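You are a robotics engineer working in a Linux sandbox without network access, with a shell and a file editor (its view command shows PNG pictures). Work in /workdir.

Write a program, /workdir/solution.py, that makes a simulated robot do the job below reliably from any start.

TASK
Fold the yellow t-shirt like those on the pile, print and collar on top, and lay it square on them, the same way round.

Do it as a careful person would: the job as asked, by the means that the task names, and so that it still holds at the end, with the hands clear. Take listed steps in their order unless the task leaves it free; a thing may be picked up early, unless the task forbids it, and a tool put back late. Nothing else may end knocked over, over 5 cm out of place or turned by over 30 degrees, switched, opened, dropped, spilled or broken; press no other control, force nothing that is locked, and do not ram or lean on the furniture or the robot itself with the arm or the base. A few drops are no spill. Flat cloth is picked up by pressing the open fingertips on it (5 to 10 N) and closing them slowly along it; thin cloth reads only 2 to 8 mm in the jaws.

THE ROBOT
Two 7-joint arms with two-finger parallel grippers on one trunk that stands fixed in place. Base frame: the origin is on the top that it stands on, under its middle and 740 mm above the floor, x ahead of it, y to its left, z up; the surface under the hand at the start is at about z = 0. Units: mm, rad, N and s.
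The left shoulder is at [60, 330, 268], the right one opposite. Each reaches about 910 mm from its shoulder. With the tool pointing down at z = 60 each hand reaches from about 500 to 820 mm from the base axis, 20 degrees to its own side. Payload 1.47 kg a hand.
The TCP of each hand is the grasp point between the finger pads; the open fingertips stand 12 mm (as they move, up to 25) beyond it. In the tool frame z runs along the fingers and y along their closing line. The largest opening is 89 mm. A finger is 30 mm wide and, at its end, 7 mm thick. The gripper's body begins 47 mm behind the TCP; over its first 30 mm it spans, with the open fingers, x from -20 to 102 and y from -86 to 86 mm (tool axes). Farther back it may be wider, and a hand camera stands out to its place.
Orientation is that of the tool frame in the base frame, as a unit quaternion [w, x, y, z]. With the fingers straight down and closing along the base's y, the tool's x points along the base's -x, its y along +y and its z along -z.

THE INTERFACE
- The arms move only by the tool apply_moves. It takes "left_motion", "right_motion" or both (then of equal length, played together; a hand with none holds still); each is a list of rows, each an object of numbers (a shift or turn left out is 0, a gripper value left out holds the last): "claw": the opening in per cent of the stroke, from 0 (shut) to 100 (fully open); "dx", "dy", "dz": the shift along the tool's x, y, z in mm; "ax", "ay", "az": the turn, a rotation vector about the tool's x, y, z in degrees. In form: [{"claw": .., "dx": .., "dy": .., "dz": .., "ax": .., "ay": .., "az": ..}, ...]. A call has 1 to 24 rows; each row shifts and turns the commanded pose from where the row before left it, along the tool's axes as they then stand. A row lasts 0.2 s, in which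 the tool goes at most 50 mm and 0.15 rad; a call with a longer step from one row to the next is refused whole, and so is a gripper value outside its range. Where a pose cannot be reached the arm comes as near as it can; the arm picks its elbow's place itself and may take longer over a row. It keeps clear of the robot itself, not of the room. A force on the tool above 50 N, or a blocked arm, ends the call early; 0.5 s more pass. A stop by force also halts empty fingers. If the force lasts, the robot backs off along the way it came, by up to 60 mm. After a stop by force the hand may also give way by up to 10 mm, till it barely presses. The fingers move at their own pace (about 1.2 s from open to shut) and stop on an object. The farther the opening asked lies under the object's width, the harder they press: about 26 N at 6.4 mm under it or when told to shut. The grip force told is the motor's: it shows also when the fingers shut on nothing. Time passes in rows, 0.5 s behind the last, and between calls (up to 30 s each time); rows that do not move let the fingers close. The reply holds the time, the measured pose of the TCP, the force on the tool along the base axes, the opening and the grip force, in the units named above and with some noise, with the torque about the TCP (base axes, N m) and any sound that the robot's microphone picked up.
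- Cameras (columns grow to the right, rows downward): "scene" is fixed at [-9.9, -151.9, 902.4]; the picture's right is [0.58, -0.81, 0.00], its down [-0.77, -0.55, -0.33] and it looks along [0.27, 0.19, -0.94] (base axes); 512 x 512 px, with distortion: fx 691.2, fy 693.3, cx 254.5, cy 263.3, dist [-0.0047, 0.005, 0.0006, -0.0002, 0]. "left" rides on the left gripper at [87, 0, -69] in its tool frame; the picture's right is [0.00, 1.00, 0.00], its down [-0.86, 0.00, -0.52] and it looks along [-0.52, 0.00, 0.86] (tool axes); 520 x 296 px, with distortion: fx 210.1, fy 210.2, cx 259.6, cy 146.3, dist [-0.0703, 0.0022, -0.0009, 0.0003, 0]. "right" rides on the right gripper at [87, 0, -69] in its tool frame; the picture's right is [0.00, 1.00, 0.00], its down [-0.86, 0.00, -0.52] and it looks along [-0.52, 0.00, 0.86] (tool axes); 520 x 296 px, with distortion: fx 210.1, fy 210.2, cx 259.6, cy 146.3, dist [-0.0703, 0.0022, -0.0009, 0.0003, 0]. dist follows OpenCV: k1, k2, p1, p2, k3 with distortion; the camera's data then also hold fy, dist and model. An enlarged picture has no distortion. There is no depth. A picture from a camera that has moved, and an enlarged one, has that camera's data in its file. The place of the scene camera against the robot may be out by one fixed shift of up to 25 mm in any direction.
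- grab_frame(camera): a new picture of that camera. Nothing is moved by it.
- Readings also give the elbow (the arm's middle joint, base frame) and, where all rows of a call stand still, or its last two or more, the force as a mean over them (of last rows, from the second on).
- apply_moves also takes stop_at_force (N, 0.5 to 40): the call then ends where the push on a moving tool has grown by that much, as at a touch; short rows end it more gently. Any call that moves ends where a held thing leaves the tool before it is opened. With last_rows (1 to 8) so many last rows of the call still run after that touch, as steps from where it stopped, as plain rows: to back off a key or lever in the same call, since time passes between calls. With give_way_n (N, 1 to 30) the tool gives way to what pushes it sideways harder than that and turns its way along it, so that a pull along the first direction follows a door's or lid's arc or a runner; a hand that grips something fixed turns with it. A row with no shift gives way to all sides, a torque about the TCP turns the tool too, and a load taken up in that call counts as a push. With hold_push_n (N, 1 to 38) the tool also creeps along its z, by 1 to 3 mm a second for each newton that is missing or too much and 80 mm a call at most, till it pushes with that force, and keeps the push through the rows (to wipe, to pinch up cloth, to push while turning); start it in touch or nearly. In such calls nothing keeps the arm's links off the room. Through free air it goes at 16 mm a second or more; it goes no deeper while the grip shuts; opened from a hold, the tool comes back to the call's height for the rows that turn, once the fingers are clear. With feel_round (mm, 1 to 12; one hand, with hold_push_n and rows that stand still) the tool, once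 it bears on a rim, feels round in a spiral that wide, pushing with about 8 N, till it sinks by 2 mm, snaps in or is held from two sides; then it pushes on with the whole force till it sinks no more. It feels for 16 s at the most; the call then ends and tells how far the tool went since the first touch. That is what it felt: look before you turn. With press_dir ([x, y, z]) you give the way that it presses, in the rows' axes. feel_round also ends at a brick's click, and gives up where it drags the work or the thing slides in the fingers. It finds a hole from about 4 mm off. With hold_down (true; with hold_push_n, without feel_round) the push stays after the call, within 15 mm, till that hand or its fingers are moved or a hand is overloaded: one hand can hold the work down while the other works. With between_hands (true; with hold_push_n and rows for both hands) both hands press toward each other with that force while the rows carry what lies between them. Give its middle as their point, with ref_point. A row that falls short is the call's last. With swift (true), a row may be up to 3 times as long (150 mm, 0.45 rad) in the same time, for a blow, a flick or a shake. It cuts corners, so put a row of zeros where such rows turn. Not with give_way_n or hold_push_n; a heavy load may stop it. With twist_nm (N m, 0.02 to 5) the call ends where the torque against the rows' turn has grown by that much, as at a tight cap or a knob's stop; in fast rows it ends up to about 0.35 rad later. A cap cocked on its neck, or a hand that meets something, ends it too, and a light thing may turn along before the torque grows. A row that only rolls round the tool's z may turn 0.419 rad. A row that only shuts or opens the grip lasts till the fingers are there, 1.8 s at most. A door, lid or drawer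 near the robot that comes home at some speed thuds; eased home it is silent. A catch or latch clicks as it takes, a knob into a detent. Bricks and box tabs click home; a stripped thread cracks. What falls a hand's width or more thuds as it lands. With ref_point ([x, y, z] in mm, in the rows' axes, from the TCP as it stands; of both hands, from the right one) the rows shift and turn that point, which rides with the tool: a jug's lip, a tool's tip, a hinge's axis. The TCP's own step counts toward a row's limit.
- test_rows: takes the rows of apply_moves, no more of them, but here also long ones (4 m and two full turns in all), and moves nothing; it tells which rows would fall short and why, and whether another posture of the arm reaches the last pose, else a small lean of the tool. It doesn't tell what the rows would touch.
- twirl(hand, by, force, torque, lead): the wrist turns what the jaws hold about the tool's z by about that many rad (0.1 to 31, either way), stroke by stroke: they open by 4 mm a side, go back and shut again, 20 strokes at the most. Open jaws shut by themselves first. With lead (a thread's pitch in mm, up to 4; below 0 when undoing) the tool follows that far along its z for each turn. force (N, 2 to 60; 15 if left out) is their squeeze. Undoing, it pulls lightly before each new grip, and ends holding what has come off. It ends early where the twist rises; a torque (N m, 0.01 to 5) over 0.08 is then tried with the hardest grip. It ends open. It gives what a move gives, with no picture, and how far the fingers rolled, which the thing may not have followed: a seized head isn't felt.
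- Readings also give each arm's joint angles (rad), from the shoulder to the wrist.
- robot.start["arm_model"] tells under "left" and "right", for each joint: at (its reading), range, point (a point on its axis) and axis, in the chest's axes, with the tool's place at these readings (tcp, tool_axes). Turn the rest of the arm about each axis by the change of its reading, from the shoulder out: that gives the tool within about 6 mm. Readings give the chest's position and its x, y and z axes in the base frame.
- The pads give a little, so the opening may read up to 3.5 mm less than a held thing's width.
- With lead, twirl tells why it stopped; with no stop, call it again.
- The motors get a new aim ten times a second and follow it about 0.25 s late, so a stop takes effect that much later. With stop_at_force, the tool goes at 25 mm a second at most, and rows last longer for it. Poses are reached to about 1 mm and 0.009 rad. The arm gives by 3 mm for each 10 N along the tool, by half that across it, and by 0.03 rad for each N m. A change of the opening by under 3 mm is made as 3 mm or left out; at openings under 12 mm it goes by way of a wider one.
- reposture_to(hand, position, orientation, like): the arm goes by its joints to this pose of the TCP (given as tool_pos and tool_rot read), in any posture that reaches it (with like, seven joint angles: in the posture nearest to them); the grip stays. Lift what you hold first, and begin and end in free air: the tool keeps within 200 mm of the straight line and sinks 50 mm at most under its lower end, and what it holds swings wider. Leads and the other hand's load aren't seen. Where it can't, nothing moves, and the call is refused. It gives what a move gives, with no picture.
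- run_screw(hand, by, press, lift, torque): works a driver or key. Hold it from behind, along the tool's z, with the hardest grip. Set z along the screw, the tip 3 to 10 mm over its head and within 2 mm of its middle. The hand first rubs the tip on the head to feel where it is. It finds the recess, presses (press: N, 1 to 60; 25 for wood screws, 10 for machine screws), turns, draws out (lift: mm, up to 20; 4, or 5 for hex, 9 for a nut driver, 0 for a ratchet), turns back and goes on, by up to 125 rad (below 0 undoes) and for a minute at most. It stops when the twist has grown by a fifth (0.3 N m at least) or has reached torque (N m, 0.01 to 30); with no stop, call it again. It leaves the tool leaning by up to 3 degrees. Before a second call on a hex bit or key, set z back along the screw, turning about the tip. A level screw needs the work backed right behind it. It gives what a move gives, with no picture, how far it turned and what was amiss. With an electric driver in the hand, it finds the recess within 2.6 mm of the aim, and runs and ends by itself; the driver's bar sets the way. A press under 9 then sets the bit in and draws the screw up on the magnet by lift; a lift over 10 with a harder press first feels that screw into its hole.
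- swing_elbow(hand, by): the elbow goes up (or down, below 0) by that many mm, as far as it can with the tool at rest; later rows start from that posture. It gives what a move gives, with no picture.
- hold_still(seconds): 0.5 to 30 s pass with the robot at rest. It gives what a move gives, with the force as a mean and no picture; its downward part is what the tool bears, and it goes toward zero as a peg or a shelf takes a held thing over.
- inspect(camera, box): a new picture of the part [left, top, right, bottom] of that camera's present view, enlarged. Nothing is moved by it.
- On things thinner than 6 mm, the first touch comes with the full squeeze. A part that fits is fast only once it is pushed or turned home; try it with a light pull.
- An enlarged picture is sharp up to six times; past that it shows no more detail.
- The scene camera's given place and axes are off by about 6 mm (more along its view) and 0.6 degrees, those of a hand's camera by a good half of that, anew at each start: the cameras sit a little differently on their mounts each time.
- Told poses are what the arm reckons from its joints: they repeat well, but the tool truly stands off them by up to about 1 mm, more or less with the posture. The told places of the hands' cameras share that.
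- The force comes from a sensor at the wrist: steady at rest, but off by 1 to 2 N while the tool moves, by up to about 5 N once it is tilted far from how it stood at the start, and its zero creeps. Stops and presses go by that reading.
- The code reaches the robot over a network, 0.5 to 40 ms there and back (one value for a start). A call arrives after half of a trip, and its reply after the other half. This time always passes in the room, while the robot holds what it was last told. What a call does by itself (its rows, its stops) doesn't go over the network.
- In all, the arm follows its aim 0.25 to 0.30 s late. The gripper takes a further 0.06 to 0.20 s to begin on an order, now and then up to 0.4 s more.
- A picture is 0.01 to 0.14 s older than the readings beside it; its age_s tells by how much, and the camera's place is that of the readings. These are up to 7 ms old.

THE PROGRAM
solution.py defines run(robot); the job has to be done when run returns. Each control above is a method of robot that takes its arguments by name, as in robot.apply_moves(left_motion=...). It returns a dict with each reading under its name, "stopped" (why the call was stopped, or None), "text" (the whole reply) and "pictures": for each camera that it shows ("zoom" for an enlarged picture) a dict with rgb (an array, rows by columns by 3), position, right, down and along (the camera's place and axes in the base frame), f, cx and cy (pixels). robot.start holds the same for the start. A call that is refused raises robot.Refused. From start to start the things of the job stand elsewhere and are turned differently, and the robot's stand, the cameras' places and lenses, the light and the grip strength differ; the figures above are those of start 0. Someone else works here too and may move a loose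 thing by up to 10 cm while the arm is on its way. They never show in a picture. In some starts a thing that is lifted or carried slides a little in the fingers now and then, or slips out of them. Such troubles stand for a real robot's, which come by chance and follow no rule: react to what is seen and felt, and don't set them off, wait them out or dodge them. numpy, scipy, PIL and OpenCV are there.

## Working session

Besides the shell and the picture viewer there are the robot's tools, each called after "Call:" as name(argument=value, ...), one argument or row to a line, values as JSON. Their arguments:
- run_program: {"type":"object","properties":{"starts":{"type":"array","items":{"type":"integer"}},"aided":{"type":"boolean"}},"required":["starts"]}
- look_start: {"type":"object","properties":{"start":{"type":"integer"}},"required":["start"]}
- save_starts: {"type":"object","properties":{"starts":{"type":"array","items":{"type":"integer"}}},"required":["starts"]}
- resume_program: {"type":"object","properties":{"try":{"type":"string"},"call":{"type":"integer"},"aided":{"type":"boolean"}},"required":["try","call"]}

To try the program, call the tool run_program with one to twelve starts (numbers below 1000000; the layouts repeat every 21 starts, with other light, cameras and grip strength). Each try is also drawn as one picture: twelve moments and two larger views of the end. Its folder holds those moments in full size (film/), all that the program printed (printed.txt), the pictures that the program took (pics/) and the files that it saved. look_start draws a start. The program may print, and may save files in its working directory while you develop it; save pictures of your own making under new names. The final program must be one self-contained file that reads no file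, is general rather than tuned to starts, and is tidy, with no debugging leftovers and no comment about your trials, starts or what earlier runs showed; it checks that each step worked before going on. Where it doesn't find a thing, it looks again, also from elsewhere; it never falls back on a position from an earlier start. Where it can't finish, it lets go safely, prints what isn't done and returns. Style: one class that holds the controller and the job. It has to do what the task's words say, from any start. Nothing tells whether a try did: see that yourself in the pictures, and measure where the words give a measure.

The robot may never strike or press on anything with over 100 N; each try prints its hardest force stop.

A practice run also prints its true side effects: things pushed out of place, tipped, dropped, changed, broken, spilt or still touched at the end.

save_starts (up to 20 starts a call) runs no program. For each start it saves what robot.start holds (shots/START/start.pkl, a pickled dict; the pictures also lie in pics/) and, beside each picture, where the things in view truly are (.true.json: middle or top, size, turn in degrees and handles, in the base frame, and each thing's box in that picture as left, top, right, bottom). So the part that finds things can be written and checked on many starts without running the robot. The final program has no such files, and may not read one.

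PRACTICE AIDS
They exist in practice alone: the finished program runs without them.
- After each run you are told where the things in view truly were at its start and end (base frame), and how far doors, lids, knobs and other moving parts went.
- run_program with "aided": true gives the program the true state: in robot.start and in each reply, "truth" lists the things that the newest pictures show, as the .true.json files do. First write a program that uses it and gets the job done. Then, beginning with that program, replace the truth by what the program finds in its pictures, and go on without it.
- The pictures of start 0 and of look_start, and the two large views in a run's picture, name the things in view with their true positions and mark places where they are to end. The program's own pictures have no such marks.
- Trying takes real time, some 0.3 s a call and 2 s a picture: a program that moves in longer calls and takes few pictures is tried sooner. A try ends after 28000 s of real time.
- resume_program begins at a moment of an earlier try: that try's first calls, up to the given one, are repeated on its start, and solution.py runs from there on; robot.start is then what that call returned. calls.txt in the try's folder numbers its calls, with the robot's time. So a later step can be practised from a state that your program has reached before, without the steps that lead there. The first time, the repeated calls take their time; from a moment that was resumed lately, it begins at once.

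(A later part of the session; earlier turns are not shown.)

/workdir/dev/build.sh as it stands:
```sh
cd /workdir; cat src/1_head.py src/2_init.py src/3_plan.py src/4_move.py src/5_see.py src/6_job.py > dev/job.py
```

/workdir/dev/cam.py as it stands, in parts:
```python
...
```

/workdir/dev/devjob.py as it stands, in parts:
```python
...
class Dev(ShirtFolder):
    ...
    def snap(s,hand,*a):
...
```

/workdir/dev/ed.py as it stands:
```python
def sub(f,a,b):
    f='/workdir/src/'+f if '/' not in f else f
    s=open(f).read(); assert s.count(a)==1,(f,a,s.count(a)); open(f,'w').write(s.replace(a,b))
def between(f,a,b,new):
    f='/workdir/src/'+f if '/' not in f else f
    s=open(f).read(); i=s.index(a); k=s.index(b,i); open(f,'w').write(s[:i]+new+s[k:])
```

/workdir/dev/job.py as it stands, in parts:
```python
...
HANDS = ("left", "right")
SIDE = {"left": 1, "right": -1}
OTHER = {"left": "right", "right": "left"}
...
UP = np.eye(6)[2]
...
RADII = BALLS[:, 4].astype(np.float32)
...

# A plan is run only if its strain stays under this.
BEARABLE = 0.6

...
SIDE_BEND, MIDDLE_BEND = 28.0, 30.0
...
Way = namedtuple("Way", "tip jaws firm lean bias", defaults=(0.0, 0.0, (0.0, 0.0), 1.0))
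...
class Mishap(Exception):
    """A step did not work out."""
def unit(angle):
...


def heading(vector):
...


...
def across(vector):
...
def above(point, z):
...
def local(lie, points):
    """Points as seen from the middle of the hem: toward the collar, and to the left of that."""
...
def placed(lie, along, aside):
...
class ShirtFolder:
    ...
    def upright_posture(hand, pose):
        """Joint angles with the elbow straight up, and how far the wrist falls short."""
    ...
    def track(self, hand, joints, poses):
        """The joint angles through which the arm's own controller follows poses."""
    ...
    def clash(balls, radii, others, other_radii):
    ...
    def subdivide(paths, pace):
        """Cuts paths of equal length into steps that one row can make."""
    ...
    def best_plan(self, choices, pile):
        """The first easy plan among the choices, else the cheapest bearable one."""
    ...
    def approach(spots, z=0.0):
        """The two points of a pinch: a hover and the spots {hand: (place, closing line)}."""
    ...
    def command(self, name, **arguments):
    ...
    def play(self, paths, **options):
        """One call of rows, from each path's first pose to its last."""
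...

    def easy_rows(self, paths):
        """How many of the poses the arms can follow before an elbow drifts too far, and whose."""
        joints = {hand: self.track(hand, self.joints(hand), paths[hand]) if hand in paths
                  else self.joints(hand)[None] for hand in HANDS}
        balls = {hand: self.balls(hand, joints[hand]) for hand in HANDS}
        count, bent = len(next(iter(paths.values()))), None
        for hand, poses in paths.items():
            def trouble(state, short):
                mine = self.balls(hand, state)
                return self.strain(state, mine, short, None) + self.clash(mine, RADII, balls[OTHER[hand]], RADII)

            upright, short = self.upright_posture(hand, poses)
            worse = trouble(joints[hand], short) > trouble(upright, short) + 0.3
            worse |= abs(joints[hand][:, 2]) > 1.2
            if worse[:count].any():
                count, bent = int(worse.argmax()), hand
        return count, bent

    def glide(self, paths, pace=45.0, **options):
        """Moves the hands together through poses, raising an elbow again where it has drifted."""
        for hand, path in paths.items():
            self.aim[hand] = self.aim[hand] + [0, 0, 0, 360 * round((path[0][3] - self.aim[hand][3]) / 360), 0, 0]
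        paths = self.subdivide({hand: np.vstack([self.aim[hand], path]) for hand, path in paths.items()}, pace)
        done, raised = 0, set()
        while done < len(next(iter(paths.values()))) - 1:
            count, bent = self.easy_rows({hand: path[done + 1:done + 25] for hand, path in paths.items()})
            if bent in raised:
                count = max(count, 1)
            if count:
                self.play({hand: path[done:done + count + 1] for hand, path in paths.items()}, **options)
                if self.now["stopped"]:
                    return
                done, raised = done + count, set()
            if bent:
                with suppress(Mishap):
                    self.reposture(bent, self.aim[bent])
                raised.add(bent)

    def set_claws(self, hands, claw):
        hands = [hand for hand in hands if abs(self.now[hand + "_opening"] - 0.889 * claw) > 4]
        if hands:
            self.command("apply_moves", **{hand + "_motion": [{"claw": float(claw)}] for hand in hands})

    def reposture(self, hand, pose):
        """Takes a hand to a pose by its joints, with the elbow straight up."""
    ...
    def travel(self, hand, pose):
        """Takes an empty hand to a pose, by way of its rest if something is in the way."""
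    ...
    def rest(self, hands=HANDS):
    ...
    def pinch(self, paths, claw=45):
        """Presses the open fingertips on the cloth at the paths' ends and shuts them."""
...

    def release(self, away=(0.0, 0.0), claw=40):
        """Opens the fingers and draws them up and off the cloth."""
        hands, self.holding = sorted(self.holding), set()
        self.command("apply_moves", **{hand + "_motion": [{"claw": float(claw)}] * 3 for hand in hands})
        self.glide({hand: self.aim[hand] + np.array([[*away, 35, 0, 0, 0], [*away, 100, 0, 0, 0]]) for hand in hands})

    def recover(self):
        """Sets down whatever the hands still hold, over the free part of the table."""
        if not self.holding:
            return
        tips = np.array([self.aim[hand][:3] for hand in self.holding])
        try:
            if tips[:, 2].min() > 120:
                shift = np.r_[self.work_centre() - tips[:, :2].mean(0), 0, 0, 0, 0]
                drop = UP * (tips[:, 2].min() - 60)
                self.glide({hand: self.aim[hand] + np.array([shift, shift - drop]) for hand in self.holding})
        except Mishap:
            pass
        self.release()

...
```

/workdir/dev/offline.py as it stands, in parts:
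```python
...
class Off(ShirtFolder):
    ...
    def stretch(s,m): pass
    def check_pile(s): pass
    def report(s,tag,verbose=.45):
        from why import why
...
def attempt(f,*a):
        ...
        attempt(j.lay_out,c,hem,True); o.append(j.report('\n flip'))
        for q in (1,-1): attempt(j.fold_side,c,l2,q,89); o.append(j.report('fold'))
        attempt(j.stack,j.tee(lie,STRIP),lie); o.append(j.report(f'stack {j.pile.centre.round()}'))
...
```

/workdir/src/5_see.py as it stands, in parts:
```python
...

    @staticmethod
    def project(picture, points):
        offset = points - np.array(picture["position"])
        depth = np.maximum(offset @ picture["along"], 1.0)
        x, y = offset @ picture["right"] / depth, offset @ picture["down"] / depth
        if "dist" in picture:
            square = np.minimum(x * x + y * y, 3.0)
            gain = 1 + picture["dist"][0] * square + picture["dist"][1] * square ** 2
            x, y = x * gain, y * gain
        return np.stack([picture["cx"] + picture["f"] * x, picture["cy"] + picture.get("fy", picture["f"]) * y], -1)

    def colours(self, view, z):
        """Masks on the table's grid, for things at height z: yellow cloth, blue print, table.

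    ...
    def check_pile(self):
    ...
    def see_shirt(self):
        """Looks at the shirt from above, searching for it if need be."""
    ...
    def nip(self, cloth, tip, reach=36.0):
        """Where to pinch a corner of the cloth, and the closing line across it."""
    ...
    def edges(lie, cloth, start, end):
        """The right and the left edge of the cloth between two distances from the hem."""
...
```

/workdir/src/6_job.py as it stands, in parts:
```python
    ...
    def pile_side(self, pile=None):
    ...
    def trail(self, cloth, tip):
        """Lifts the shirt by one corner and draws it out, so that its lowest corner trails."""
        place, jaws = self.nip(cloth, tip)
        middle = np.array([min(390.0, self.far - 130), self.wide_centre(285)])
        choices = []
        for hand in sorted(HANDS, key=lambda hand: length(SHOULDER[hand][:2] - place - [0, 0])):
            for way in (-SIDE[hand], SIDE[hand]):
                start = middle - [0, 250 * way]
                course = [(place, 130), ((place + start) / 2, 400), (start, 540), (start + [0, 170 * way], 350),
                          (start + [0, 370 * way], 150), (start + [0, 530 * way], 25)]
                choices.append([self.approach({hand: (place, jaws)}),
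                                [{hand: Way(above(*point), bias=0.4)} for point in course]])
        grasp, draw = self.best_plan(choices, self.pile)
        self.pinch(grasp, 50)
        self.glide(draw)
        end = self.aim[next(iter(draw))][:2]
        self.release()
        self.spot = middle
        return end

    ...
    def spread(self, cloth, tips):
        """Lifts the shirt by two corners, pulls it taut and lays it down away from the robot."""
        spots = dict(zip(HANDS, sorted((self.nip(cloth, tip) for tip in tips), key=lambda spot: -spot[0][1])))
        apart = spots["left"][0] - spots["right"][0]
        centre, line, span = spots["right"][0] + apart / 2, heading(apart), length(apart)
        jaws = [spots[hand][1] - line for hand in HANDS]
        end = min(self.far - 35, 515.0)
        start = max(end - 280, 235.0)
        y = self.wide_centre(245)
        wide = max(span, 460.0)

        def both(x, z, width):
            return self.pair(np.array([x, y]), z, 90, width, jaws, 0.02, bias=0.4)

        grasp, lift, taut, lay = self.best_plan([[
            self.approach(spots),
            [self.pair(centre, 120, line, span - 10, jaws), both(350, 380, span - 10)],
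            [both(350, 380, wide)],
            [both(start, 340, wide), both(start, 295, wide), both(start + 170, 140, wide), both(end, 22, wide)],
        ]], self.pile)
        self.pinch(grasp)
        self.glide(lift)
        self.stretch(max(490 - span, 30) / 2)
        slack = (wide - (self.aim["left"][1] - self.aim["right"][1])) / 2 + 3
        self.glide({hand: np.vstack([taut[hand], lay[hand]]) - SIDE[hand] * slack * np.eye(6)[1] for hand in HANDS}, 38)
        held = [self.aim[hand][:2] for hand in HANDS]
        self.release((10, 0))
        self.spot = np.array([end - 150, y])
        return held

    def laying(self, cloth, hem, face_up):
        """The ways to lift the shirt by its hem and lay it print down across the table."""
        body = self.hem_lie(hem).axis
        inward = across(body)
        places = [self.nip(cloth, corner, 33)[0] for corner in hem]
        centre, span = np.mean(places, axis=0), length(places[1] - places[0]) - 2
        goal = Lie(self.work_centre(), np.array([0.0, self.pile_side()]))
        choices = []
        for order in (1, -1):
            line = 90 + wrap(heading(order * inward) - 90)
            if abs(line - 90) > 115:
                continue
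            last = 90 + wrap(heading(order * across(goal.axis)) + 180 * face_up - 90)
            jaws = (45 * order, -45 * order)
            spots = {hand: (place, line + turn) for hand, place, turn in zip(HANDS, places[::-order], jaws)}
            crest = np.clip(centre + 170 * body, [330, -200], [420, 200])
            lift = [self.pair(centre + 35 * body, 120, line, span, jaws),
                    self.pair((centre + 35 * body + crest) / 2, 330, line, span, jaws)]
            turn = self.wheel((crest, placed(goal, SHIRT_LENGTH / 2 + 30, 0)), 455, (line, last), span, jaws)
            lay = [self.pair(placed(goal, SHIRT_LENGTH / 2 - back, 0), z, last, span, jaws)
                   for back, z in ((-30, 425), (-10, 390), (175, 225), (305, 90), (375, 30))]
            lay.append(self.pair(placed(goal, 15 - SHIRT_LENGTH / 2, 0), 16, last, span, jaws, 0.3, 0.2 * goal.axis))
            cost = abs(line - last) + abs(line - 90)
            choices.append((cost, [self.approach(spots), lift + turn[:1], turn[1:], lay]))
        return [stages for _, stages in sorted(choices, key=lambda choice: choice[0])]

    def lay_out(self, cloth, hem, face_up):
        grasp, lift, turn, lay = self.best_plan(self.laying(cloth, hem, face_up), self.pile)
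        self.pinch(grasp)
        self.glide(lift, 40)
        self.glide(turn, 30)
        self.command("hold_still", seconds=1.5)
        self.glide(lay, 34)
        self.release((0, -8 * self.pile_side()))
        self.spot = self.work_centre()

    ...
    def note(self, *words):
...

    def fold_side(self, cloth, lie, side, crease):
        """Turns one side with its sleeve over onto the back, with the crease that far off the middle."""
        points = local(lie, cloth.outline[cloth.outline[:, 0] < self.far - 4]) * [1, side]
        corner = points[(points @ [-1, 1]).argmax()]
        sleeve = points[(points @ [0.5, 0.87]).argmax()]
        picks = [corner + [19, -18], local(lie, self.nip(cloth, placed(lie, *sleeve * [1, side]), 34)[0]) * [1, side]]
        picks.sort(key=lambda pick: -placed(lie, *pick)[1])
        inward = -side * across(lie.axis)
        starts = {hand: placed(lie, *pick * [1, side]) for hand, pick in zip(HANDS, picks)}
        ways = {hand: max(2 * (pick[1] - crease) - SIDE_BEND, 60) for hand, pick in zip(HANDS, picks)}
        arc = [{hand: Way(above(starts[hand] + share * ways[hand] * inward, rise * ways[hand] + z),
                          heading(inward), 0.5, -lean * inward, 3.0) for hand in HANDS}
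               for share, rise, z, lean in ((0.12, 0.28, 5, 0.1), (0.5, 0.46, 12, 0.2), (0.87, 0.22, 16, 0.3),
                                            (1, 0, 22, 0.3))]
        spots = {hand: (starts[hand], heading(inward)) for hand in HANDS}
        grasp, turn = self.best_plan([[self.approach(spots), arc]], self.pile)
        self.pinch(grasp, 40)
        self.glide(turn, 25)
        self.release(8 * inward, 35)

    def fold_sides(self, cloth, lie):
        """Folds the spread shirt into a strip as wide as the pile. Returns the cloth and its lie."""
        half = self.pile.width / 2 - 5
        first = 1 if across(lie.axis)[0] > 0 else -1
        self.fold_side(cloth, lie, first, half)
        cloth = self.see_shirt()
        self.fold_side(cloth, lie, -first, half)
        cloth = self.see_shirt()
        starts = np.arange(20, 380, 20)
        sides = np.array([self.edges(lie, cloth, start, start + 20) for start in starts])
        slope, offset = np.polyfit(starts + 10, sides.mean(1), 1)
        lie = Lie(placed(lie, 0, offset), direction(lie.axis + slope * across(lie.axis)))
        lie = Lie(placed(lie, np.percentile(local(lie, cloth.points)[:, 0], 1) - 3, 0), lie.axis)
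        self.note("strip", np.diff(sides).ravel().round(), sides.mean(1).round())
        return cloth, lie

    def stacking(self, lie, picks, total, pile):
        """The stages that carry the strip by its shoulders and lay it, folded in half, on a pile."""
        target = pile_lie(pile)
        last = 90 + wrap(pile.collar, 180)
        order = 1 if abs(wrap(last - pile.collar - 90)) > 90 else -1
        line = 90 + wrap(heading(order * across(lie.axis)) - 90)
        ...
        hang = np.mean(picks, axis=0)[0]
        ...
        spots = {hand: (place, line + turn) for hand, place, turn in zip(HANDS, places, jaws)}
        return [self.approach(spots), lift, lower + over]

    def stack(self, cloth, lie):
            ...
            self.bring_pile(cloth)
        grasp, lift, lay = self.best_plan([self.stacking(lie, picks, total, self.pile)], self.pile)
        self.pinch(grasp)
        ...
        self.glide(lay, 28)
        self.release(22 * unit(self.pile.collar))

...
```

View /workdir/tmp/a.png

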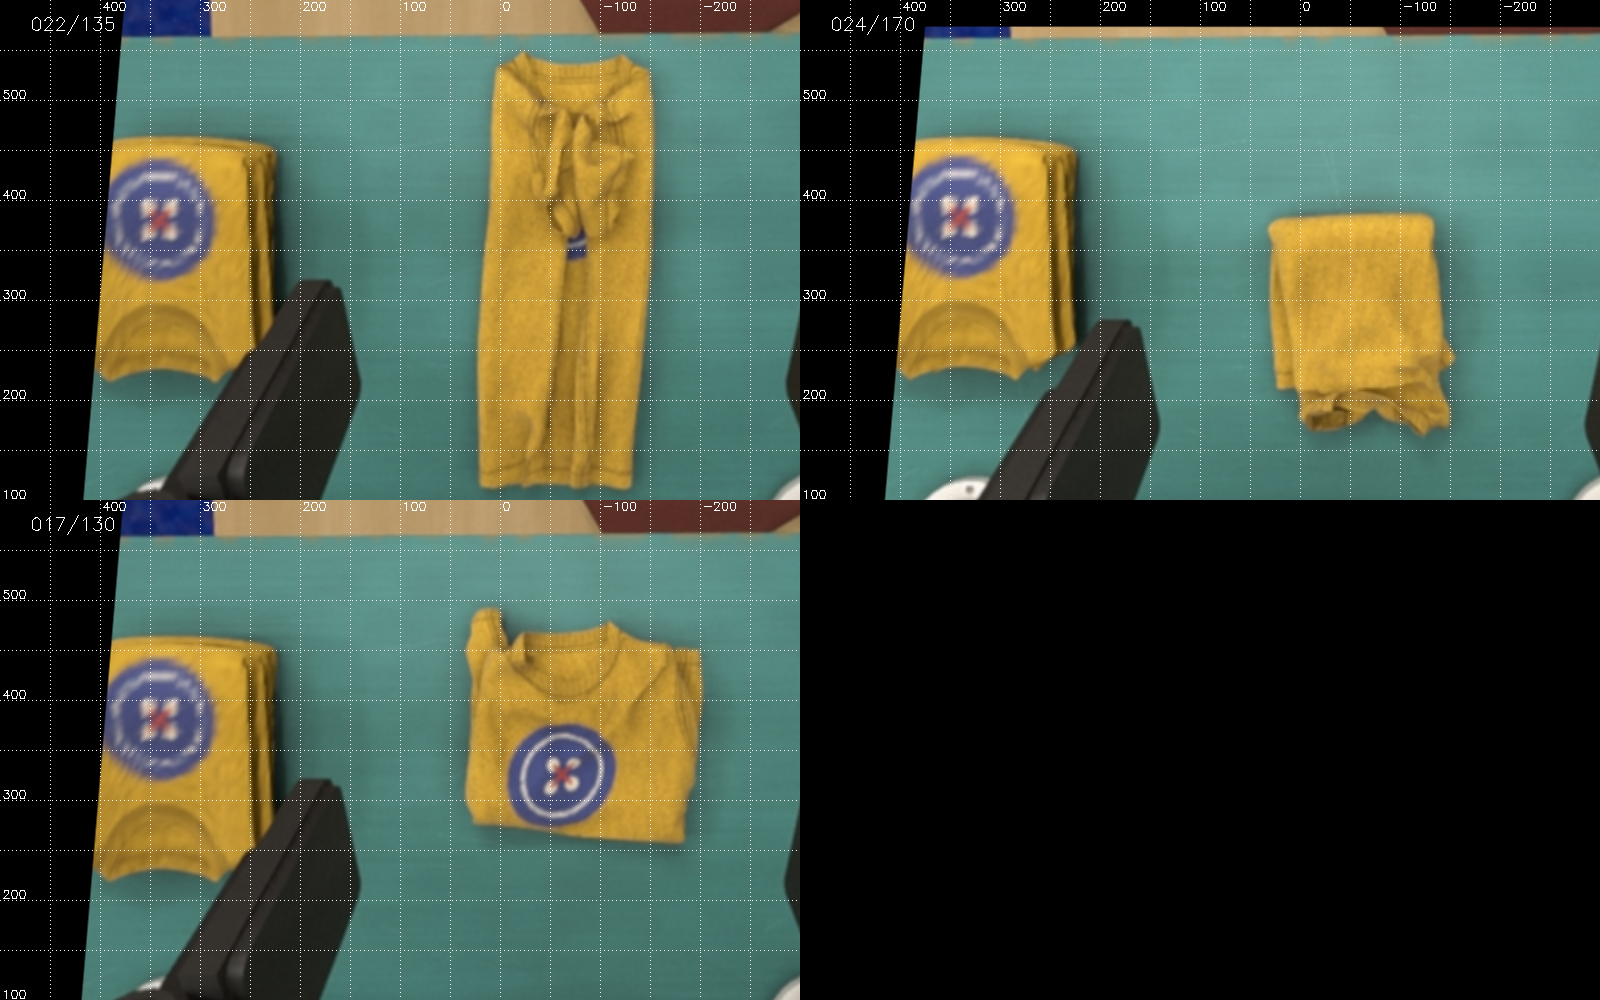

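```bash
cd /workdir; python3 - <<'EOF'
import sys; sys.path.insert(0,'dev')
from ed import *
P='3_plan.py'; M='4_move.py'; S='5_see.py'; J='6_job.py'
s=open('src/'+P).read().rstrip('\n')+'''

    @staticmethod
    def leaving(point, away=(0.0, 0.0)):
        """The two points by which opened fingers draw up and off the cloth."""
        return [{hand: way._replace(tip=way.tip + above(away, 35)) for hand, way in point.items()},
                {hand: Way(way.tip + above(away, 100), way.jaws, bias=0.3) for hand, way in point.items()}]

    @staticmethod
    def shifted(paths, shifts):
        return {hand: path + np.r_[shifts[hand], 0, 0, 0, 0] for hand, path in paths.items()}

'''
open('src/'+P,'w').write(s)
between(M,"    def easy_rows(","    def set_claws(",'''    def foresee(self, paths):
        """How many of the poses the arms can follow before an elbow drifts too far, whose, and the strains."""
        joints = {hand: self.joints(hand)[None] for hand in HANDS}
        for hand, poses in paths.items():
            joints[hand] = self.track(hand, self.joints(hand), poses)
        balls = {hand: self.balls(hand, joints[hand]) for hand in HANDS}
        count, bent, strains = len(next(iter(paths.values()))) - 1, None, 0.0
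        for hand, poses in paths.items():
            def trouble(state):
                mine = self.balls(hand, state)
                return self.strain(state, mine, 0, None) + self.clash(mine, RADII, balls[OTHER[hand]], RADII)

            strain = trouble(joints[hand])
            worse = (strain > trouble(self.upright_posture(hand, poses)[0]) + 0.3) | (abs(joints[hand][:, 2]) > 1.2)
            if worse[1:count + 1].any():
                count, bent = int(worse[1:].argmax()), hand
            strains = np.maximum(strains, strain)
        return count, bent, strains

    def glide(self, paths, pace=45.0, **options):
        """Moves the hands together through poses, raising an elbow again where it has drifted."""
        for hand, path in paths.items():
            self.aim[hand] = self.aim[hand] + [0, 0, 0, 360 * round((path[0][3] - self.aim[hand][3]) / 360), 0, 0]
        paths = self.subdivide({hand: np.vstack([self.aim[hand], path]) for hand, path in paths.items()}, pace)
        done, raised = 0, set()
        while done < len(next(iter(paths.values()))) - 1:
            count, bent, strains = self.foresee({hand: path[done:done + 25] for hand, path in paths.items()})
            if bent and (bent in raised or abs(self.joints(bent)[2]) < 0.1):
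                count, bent = max(count, 1), None
            if strains[:count + 1].max() > max(TOO_MUCH, strains[0] + 0.05):
                raise Mishap("an arm has no room")
            if count:
                self.play({hand: path[done:done + count + 1] for hand, path in paths.items()}, **options)
                if self.now["stopped"]:
                    return
                done, raised = done + count, set()
            if bent:
                with suppress(Mishap):
                    self.reposture(bent, self.aim[bent])
                raised.add(bent)

''')
sub('1_head.py','''# A plan is run only if its strain stays under this.
BEARABLE = 0.6''','''# A plan is begun only with a strain under the first; a move is given up at the second.
BEARABLE, TOO_MUCH = 0.6, 1.3''')
between(M,"    def release(","    def recover(",'''    def release(self, retreat=None, claw=40):
        """Opens the fingers and draws them off the cloth, straight up if no way is given."""
        hands, self.holding = sorted(self.holding), set()
        self.command("apply_moves", **{hand + "_motion": [{"claw": float(claw)}] * 3 for hand in hands})
        with suppress(Mishap):
            self.glide(retreat or {hand: [self.aim[hand] + 80 * UP] for hand in hands})

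''')
sub(M,"        try:\n            if tips","        with suppress(Mishap):\n            if tips")
sub(M,"        except Mishap:\n            pass\n","")
sub(J,'''                choices.append([self.approach({hand: (place, jaws)}),
                                [{hand: Way(above(*point), bias=0.4)} for point in course]])
        grasp, draw =''','''                points = [{hand: Way(above(*point), bias=0.4)} for point in course]
                choices.append([self.approach({hand: (place, jaws)}), points, self.leaving(points[-1])])
        grasp, draw, retreat =''')
sub(J,"        self.release()\n        self.spot = middle","        self.release(retreat)\n        self.spot = middle")
sub(J,"grasp, lift, taut, lay =","grasp, lift, lay, retreat =")
sub(J,"            [both(350, 380, wide)],\n            [both(start, 340, wide), both(start, 295, wide), both(start + 170, 140, wide), both(end, 22, wide)],\n",
"            [both(x, z, wide) for x, z in ((350, 380), (start, 340), (start, 295), (start + 170, 140), (end, 22))],\n            self.leaving(both(end, 22, wide), (10, 0)),\n")
sub(J,"        self.glide({hand: np.vstack([taut[hand], lay[hand]]) - SIDE[hand] * slack * np.eye(6)[1] for hand in HANDS}, 38)\n","        shifts = {hand: (0, -SIDE[hand] * slack) for hand in HANDS}\n        self.glide(self.shifted(lay, shifts), 38)\n")
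sub(J,"self.release((10, 0))","self.release(self.shifted(retreat, shifts))")
sub(J,"turn[1:], lay]))","turn[1:], lay,\n                                   self.leaving(lay[-1], -8 * goal.axis)]))")
sub(J,"grasp, lift, turn, lay = self.best","grasp, lift, turn, lay, retreat = self.best")
sub(J,"self.release((0, -8 * self.pile_side()))","self.release(retreat)")
sub(J,"return [self.approach(spots), lift, lower + over]","return [self.approach(spots), lift, lower + over, self.leaving(over[-1], 20 * target.axis)]")
sub(J,"grasp, lift, lay = self.best_plan([self.stacking","grasp, lift, lay, retreat = self.best_plan([self.stacking")
sub(J,"self.release(22 * unit(self.pile.collar))","self.release(retreat)")
between(J,"    def fold_side(","        starts = np.arange(20, 380, 20)",'''    def crease_seen(self, hand, lie, side, along):
        """How far off the middle the crease lies beside a hand that holds a flap, or None."""
        yellow, _, table = self.colours([self.robot.grab_frame(camera=hand)["pictures"][hand]], 8.0)
        edge = self.cells[ndimage.binary_opening(yellow) & ndimage.binary_dilation(table, iterations=3)]
        points = local(lie, edge) * [1, side]
        points = points[(abs(points[:, 0] - along) < 35) & (points[:, 1] > 55) & (points[:, 1] < 150)]
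        return np.median(points[:, 1]) + 2 if len(points) > 15 else None

    def fold_side(self, cloth, lie, side):
        """Turns one side with its sleeve over onto the back, and draws it in until the crease lies right."""
        points = local(lie, cloth.outline[cloth.outline[:, 0] < self.far - 4]) * [1, side]
        corner = [0, (self.edges(lie, cloth, 30, 60) * side).max()]
        sleeve = points[(points @ [0.5, 0.87]).argmax()]
        picks = [local(lie, self.nip(cloth, placed(lie, along, side * aside), 34)[0]) * [1, side]
                 for along, aside in (corner, sleeve)]
        hands = HANDS[::-self.pile_side()]
        creases = dict(zip(hands, self.pile.width / 2 + np.array([-5, 2])))
        picks = dict(zip(hands, picks))
        inward = -side * across(lie.axis)
        starts = {hand: placed(lie, *picks[hand] * [1, side]) for hand in HANDS}
        ways = {hand: max(2 * (picks[hand][1] - creases[hand]) - SIDE_BEND - 20, 50) for hand in HANDS}
        arc = [{hand: Way(above(starts[hand] + share * ways[hand] * inward, rise * ways[hand] + z),
                          heading(inward), 0.5, -lean * inward, 3.0) for hand in HANDS}
               for share, rise, z, lean in ((0.15, 0.26, 5, 0.1), (0.5, 0.42, 12, 0.2), (0.87, 0.2, 18, 0.3),
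                                            (1, 0, 24, 0.3))]
        spots = {hand: (starts[hand], heading(inward)) for hand in HANDS}
        grasp, turn, retreat = self.best_plan([[self.approach(spots), arc, self.leaving(arc[-1], 8 * inward)]], self.pile)
        self.pinch(grasp, 40)
        self.glide(turn, 25)
        shifts = {}
        for hand in HANDS:
            crease = self.crease_seen(hand, lie, side, np.clip(picks[hand][0] + 20, 50, 350))
            shifts[hand] = inward * (20 if crease is None else np.clip(2 * (crease - creases[hand]), -10, 60))
            self.note("crease", hand, picks[hand], crease, creases[hand])
        self.glide(self.shifted({hand: turn[hand][-1:] for hand in HANDS}, shifts), 15)
        self.release(self.shifted(retreat, shifts), 35)

    def fold_sides(self, cloth, lie):
        """Folds the spread shirt into a strip as wide as the pile. Returns the cloth and its lie."""
        first = 1 if across(lie.axis)[0] > 0 else -1
        for side in (first, -first):
            self.fold_side(cloth, lie, side)
            cloth = self.see_shirt()
''')
sub('dev/offline.py',"attempt(j.fold_side,c,l2,q,89)","attempt(j.fold_side,c,l2,q)")
sub('dev/offline.py',"    def check_pile(s): pass","    def check_pile(s): pass\n    def crease_seen(s,*a): pass")
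EOF
bash dev/build.sh; (python3 dev/offline.py 4 19 > tmp/o1 2>&1 &) ; python3 dev/offline.py 0 15; sleep 3; cat tmp/o1; grep -n "hands = HANDS" dev/job.py
```

```text
== 0 work [360.  -0.] trail:0/0.00 trail:0/0.00 trail:0/0.00 spread:1/0.00 spread2:2/0.08 spread2:2/0.08 lay:9/0.07 lay:9/0.07 
 flip:10/0.03 fold:5/0.04 fold:3/0.02 stack [ 265. -425.]:19/0.16,19/0.16 10s
== 15 work [277.   0.] trail:1/0.00 trail:0/0.00 trail:0/0.00 spread:0/0.00 spread2:0/0.00 spread2:0/0.00 lay:10/0.07 lay:8/0.07 
 flip:11/0.01,19/0.48 fold:11/0.16 fold:6/0.02 stack [290. 512.]:39/0.38,39/0.38 12s
== 4 work [360.   -48.98] trail:1/0.00 trail:1/0.00 trail:0/0.00 spread:1/0.00 spread2:1/0.01 spread2:2/0.02 lay:8/0.04 lay:7/0.04 
 flip:10/0.02 fold:6/0.12 fold:5/0.05 stack [351. 310.]:16/0.08,16/0.08 9s
== 19 bring [287. 339.]:21/0.03,0/0.00,0/0.00,0/0.00 work [277.   -32.55] trail:0/0.00 trail:0/0.00 trail:1/0.04 spread:1/0.04 spread2:0/0.00 spread2:1/0.00 lay:9/0.02 lay:8/0.02 
 flip:19/0.13,29/0.82 fold:22/0.48
   left strain 0.31 at [101  95   0 -75  12   0] q [-1.38 -0.13 -0.    2.87 -0.03  0.62 -0.05] short 0 rear -18 front 171
   right strain 0.48 at [ 131 -232    0   75   24    0] q [ 1.09 -0.35  0.    3.07 -0.12  0.83 -0.12] short 0 rear -26 front 211
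   gap 63 [0, 15, 15] [101  95 110 -90  12 -12] [ 131 -232  110   90   24   12]
   fold:5/0.01 stack [287. 339.]:24/0.13,24/0.13 12s
980:        hands = HANDS[::-self.pile_side()]
```

Call:
resume_program(
  try="026_start4",
  call=97,
  aided=true,
)

```text
start 4: the program ran to its end; ended at 283 s after 59 calls; force stops 0; side effects: none; picture: runs/028_start4/film.png
truly, at the start (base frame, mm): yellow t-shirt middle [306.0, -7.0, 26.0], its own corners (two of the hem, then the upper outer ends) [[288.0, -4.0, 1.0], [331.0, -55.0, 1.0], [358.0, -87.0, 5.0], [229.0, 54.0, 1.0]], the middle of its top edge [326.0, -121.0, 1.0], 24% lying open; folded yellow t-shirt middle [351.0, 310.0, 52.0], turned 89.0 degrees; folded yellow t-shirt middle [344.0, 305.0, 31.0], turned 90.0 degrees; folded yellow t-shirt middle [351.0, 314.0, 10.0], turned 88.0 degrees
truly, at the end (base frame, mm): yellow t-shirt middle [340.0, 299.0, 81.0], its own corners (two of the hem, then the upper outer ends) [[270.0, 288.0, 64.0], [278.0, 321.0, 73.0], [342.0, 362.0, 73.0], [364.0, 239.0, 71.0]], the middle of its top edge [262.0, 301.0, 100.0], 21% lying open; folded yellow t-shirt middle [350.0, 317.0, 52.0], turned 91.0 degrees; folded yellow t-shirt middle [342.0, 311.0, 31.0], turned 92.0 degrees; folded yellow t-shirt middle [350.0, 315.0, 10.0], turned 88.0 degrees
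```

```bash
cd /workdir; cut -c1-300 runs/028*/log.txt | grep -v true; sed -e 's/apply_moves//; s/_motion//g; s/\[[0-9]*s t=/[/' runs/028*/moves.txt | cut -c1-200 | tail -13; python3 dev/snaps.py 028:s1.. res=1 box=100,600,-300,500; cp tmp/a.png tmp/b.png; ls runs/028*/pics | grep png | tail -22 | tr '\n' ' '; python3 dev/sheet.py last 'pics/*' 4 400
```

```text
[1s t=188 c98] > see_shirt
[11s t=196 c103]   area 129032 print 0
[12s t=196 c103] > fold_side Lie(origin=array([ 359.5, -248.2]), axis=array([0., 1.])) -1
[12s t=196 c103]   plan 4/0.04
[12s t=196 c103] > pinch 40
[51s t=207 c108]   grip [3.6, 3.9]
[71s t=209 c110] crease left [330.  161.5] 97.45218787555146 92.0
[73s t=209 c111] crease right [ 27.9 127.1] 91.27274214044348 85.0
[98s t=213 c114] > see_shirt
[106s t=219 c119]   area 101568 print 0
[106s t=219 c119] > fold_side Lie(origin=array([ 359.5, -248.2]), axis=array([0., 1.])) 1
[107s t=219 c119]   plan 3/0.03
[107s t=219 c119] > pinch 40
[132s t=229 c124]   grip [3.9, 3.3]
[156s t=232 c126] crease left [338.7 167.6] 104.23510083416542 92.0
[158s t=232 c127] crease right [ 18.1 122. ] None 85.0
[184s t=236 c130] > see_shirt
[195s t=243 c135]   area 72956 print 0
[195s t=243 c135] strip [159. 166. 170. 174. 178. 178. 181. 181. 181. 181. 179. 179. 179. 196. 195. 177. 173. 169.] [ 4.  6.  7.  6.  4.  3.  3.  3.  4.  4.  4.  5.  6. -3. -1.  8. 11. 14.]
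[195s t=243 c135] > stack Lie(origin=array([ 356.1, -254.3]), axis=array([0., 1.]))
[195s t=243 c135] > check_pile
[200s t=245 c138]   pile Pile(centre=array([348.2, 315.6]), collar=np.float64(-178.78112471103668), length=np.float64(213.46358808566208), width=np.float64(179.63290428134704), top=np.float64(52.74505605671181)) 564 [-782.  698.]
[201s t=245 c138]   plan 15/0.04
[202s t=245 c138]   plan 15/0.04
[202s t=245 c138] > pinch
[230s t=256 c143]   grip [2.4, 3.9]
[254 c142]  {'left': 3, 'right': 3} l:[288, 145, 9, -2, 0, 0] F[0.1, 0.3, 0.3] o39.9 q3=-0.0 e70 r:[433, 142, 13, -2, 12, 0] F[-0.8, 0.0, -0.3] o39.9 q3=0.1 e230  
[256 c143]  {'left': 3, 'right': 3, 'hold_push_n': 7.0} l:[290, 144, 4, -2, 0, 0] F[-0.3, -0.6, 6.0] o2.4 q3=-0.0 e76 r:[432, 142, 4, -2, 12, 0] F[-1.0, -2.3, 7.5] o3.9 q3=0.1 e231  
[262 c144]  {'left': 24, 'right': 24} l:[323, 328, 481, -78, 0, 0] F[-0.4, 0.3, -0.3] o2.4 q3=-0.5 e-2 r:[354, 185, 478, -78, 12, 12] F[-0.6, -0.1, -0.7] o3.6 q3=0.0 e131  
[263 c145]  {'left': 3, 'right': 3} l:[285, 388, 476, -89, 0, 0] F[-0.1, 0.1, 0.3] o2.4 q3=-0.5 e-27 r:[287, 240, 474, -74, 24, 12] F[-0.6, -0.4, -0.7] o3.6 q3=0.1 e104  
[268 c146]  {'left': 20, 'right': 20} l:[322, 390, 149, -89, 0, 0] F[0.3, 0.4, 0.0] o2.4 q3=-0.9 e-82 r:[325, 241, 146, -89, 12, 12] F[-0.6, 0.2, -0.6] o3.6 q3=-0.0 e121  
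[270 c147] reposture_to {'hand': 'left'} l:[323, 389, 148, -89, 0, 0] F[0.2, 0.1, 0.2] o2.4 q3=0.0 e-75 r:[325, 241, 146, -89, 12, 12] F[-0.7, -0.1, -0.6] o3.6 q3=-0.0 e121  
[271 c148]  {'left': 3, 'right': 3} l:[273, 388, 89, -89, -24, 0] F[0.7, -0.2, 0.9] o2.4 q3=-0.4 e-55 r:[274, 240, 88, -74, 0, 12] F[-1.0, 1.0, 0.4] o3.6 q3=0.0 e118  
[273 c149]  {'left': 3, 'right': 3} l:[274, 388, 89, -89, -24, 0] F[0.1, 0.2, 0.5] o35.1 q3=-0.4 e-55 r:[275, 240, 88, -74, 0, 12] F[-0.8, -0.1, -0.1] o35.7 q3=0.0 e118  
[274 c150] reposture_to {'hand': 'left'} l:[273, 388, 89, -89, -24, 0] F[0.4, 0.3, 0.3] o35.1 q3=-0.0 e-23 r:[275, 240, 88, -74, 0, 12] F[-0.7, 0.2, -0.2] o35.7 q3=0.0 e118  
[275 c151]  {'left': 4, 'right': 4} l:[253, 388, 189, -89, -12, -12] F[0.5, 0.9, 0.1] o35.1 q3=0.1 e-60 r:[255, 240, 187, -74, 0, 12] F[-0.8, 0.0, -0.5] o35.7 q3=0.0 e103  
[278 c152] reposture_to {'hand': 'left'} l:[400, 440, 261, 0, 0, 0] F[0.4, 0.6, 0.2] o35.1 q3=-0.0 e-5 r:[255, 240, 187, -74, 0, 12] F[-0.7, 0.1, -0.5] o35.7 q3=0.0 e103  
[281 c153] reposture_to {'hand': 'right'} l:[400, 440, 261, 0, 0, 0] F[0.2, 0.6, 0.5] o35.1 q3=-0.0 e-5 r:[302, 269, 360, 45, -12, 0] F[-0.5, -0.2, -0.3] o35.7 q3=0.1 e127  
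[283 c154]  {'right': 1} l:[400, 440, 261, 0, 0, 0] F[0.2, 0.4, 0.4] o35.1 q3=-0.0 e-5 r:[302, 269, 360, 45, -12, 0] F[-0.5, -0.2, -0.3] o88.8 q3=0.1 e127  
133_right.png 134_zoom.png 142_left.png 143_right.png 151_right.png 152_zoom.png 160_left.png 161_right.png 168_right.png 169_zoom.png 172_right.png 173_zoom.png 192_right.png 193_zoom.png 
```

View /workdir/tmp/b.png

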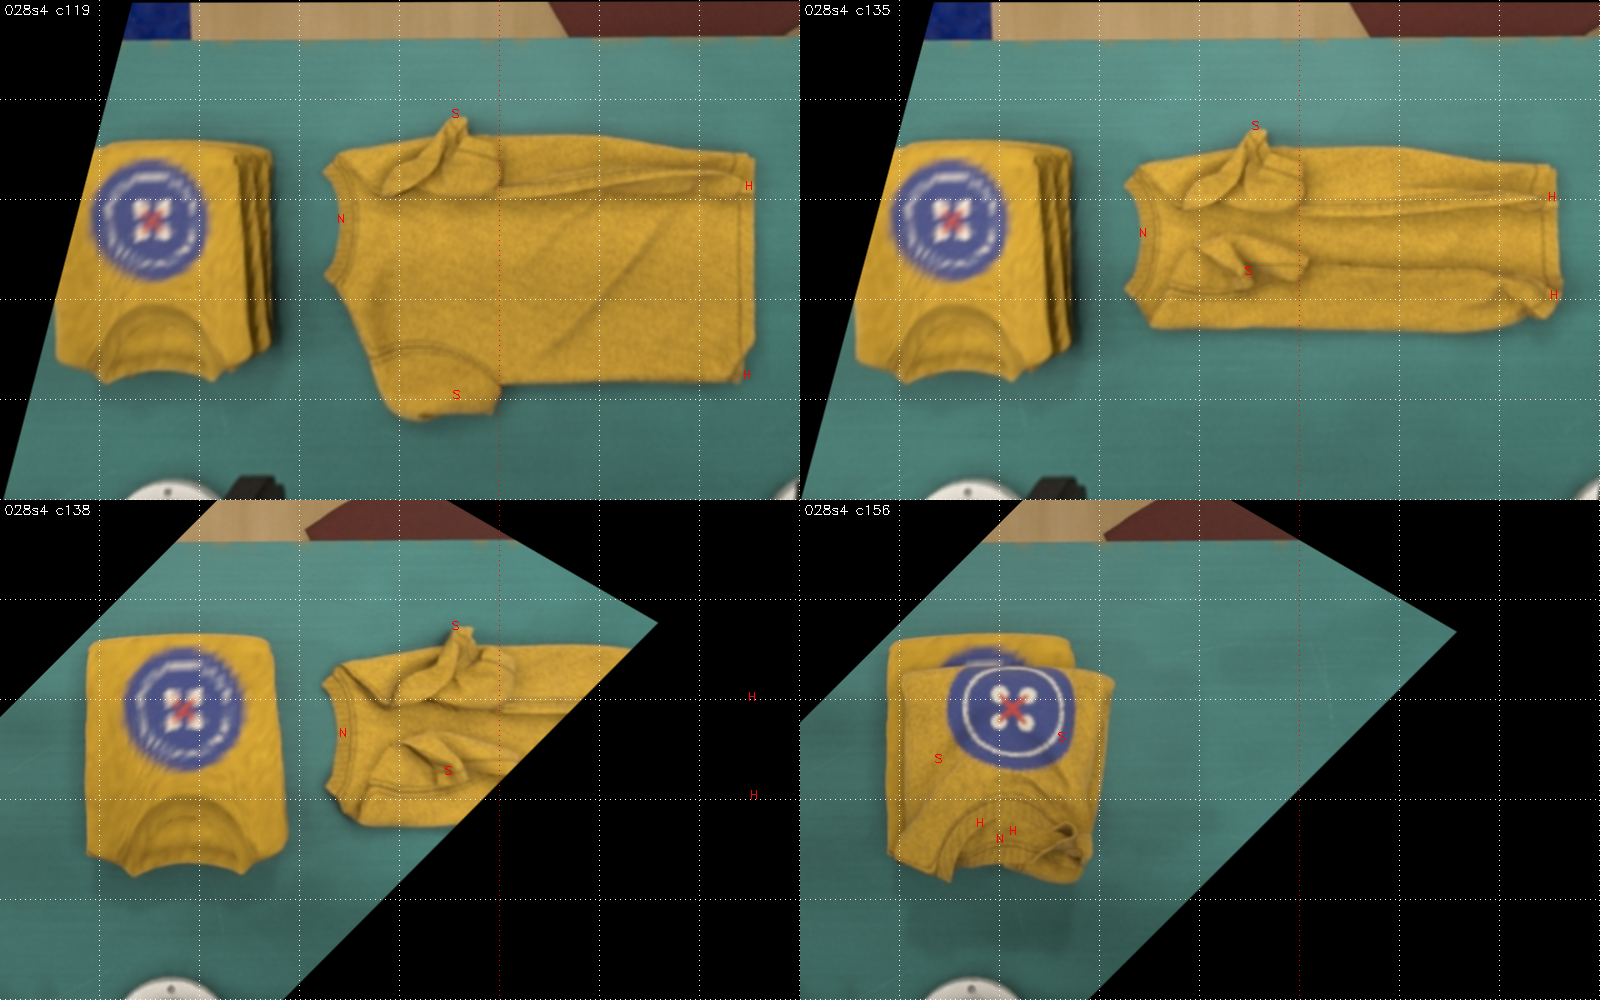

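View /workdir/tmp/a.png

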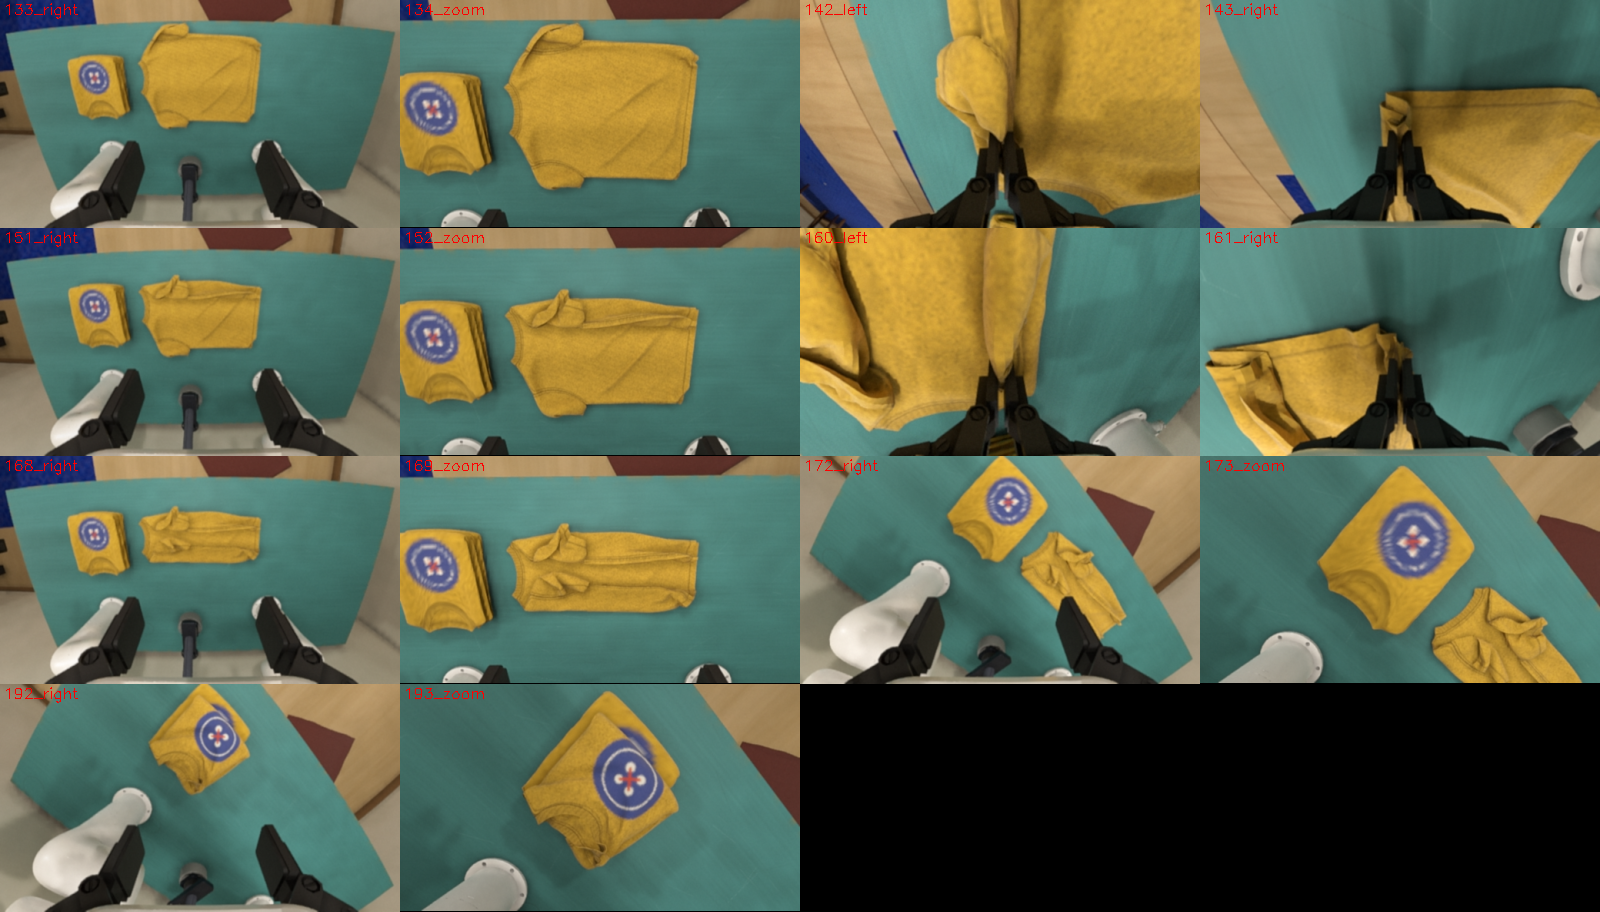

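```bash
cd /workdir; ls runs/028*/state*; cat > solution.py <<'EOF'
import sys; sys.path.insert(0,'/workdir/dev')
from devjob import *
def side(j):
    c=j.pile.centre
    for y in (90,):
        j.travel('right',np.array([c[0],c[1]-230,120,90,-12,0.]))
        j.glide({'right':[np.array([c[0],c[1]-190,45,90,-40,0.])]})
        j.snap('right',above(c,70))
def run(robot):
    j=Dev(robot,('028',154))
    side(j)
EOF
```

```text
runs/028_start4/state_098.pkl
runs/028_start4/state_114.pkl
runs/028_start4/state_130.pkl
runs/028_start4/state_135.pkl
runs/028_start4/state_151.pkl
```

```bash
cd /workdir; sed -i "s/('028',154))/('028',151)); j.rest()/" solution.py; cat solution.py | tail -3
```

```text
def run(robot):
    j=Dev(robot,('028',151)); j.rest()
    side(j)
```

Call:
resume_program(
  try="028_start4",
  call=151,
  aided=true,
)

```text
start 4: the program ran to its end; ended at 287 s after 7 calls; force stops 0; side effects: none; picture: runs/029_start4/film.png
truly, at the start (base frame, mm): yellow t-shirt middle [306.0, -7.0, 26.0], its own corners (two of the hem, then the upper outer ends) [[288.0, -4.0, 1.0], [331.0, -55.0, 1.0], [358.0, -87.0, 5.0], [229.0, 54.0, 1.0]], the middle of its top edge [326.0, -121.0, 1.0], 24% lying open; folded yellow t-shirt middle [351.0, 310.0, 52.0], turned 89.0 degrees; folded yellow t-shirt middle [344.0, 305.0, 31.0], turned 90.0 degrees; folded yellow t-shirt middle [351.0, 314.0, 10.0], turned 88.0 degrees
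truly, at the end (base frame, mm): yellow t-shirt middle [340.0, 299.0, 81.0], its own corners (two of the hem, then the upper outer ends) [[270.0, 288.0, 64.0], [278.0, 321.0, 73.0], [342.0, 362.0, 73.0], [364.0, 239.0, 71.0]], the middle of its top edge [262.0, 301.0, 100.0], 21% lying open; folded yellow t-shirt middle [342.0, 311.0, 31.0], turned 92.0 degrees; folded yellow t-shirt middle [350.0, 317.0, 52.0], turned 91.0 degrees; folded yellow t-shirt middle [350.0, 315.0, 10.0], turned 88.0 degrees
```

```bash
cd /workdir; python3 dev/sheet.py last 'pics/*' 2 800; cat runs/029*/moves.txt | cut -c1-200
```

```text
[6s t=279 c153] reposture_to {'hand': 'left'} l:[400, 440, 260, 0, 0, 0] F[-0.3, 0.2, 0.1] o35.1 q3=-0.0 e-5 r:[255, 240, 188, -74, 0, 12] F[-0.6, 0.0, -0.5] o35.7 q3=0.0 e103  
[11s t=283 c154] reposture_to {'hand': 'right'} l:[400, 440, 260, 0, 0, 0] F[-0.1, 0.4, 0.2] o35.1 q3=-0.0 e-5 r:[400, -441, 260, 0, 0, 0] F[-0.6, 0.1, -0.7] o35.7 q3=-0.0 e-7  
[13s t=285 c155] reposture_to {'hand': 'right'} l:[400, 440, 260, 0, 0, 0] F[-0.1, 0.3, 0.2] o35.1 q3=-0.0 e-6 r:[348, 86, 120, 90, -12, 0] F[-0.8, 0.2, -0.5] o35.7 q3=0.0 e112  
[15s t=287 c156] apply_moves {'right_motion': 4} l:[400, 440, 260, 0, 0, 0] F[-0.2, 0.4, 0.2] o35.1 q3=-0.0 e-6 r:[348, 126, 46, 90, -41, 0] F[-0.6, -0.5, -0.7] o35.7 q3=0.4 e169  
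```

View /workdir/tmp/a.png

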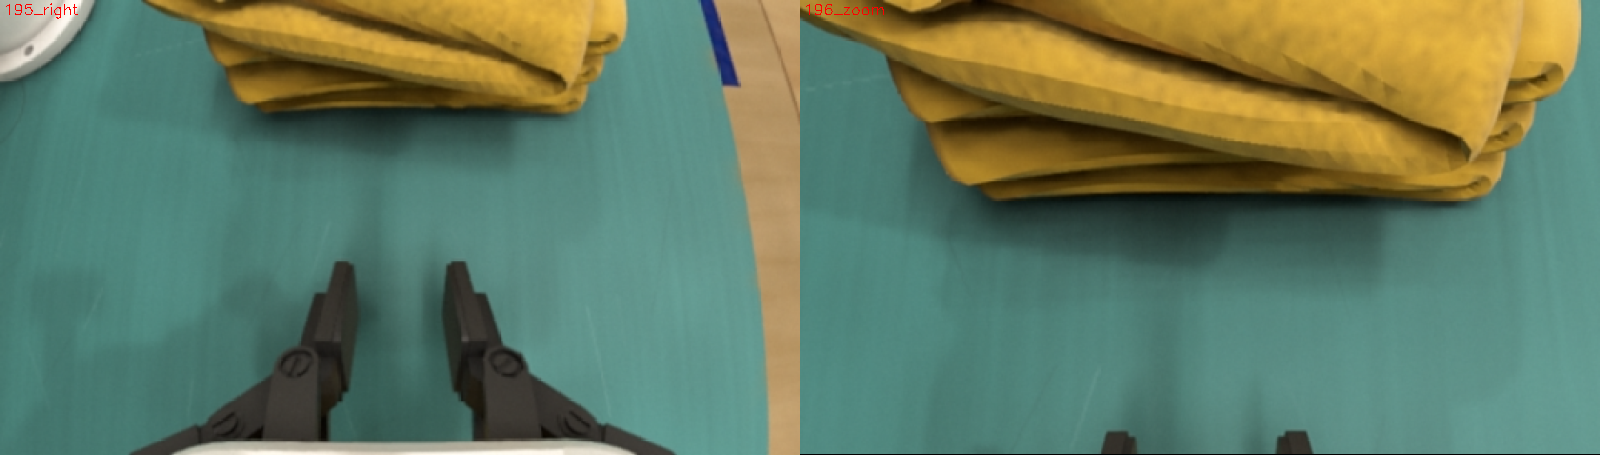

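```bash
cd /workdir; cat > solution.py <<'EOF'
import sys; sys.path.insert(0,'/workdir/dev')
from devjob import *
def side(j):
    c=j.pile.centre
    j.set_claws(HANDS,100)
    j.travel('right',np.array([c[0],c[1]-200,130,90,-40,0.]))
    j.glide({'right':[np.array([c[0],c[1]-170,60,90,-70,0.])]})
    j.snap('right',above(c,70))
    j.glide({'right':[np.array([c[0],c[1]-170,130,90,-40,0.]),np.array([c[0]-40,c[1]-60,160,90,-30,0.])]})
    j.snap('right',above(c,70))
def run(robot):
    j=Dev(robot,('028',151)); j.rest()
    side(j)
EOF
```

```text
(no output)
```

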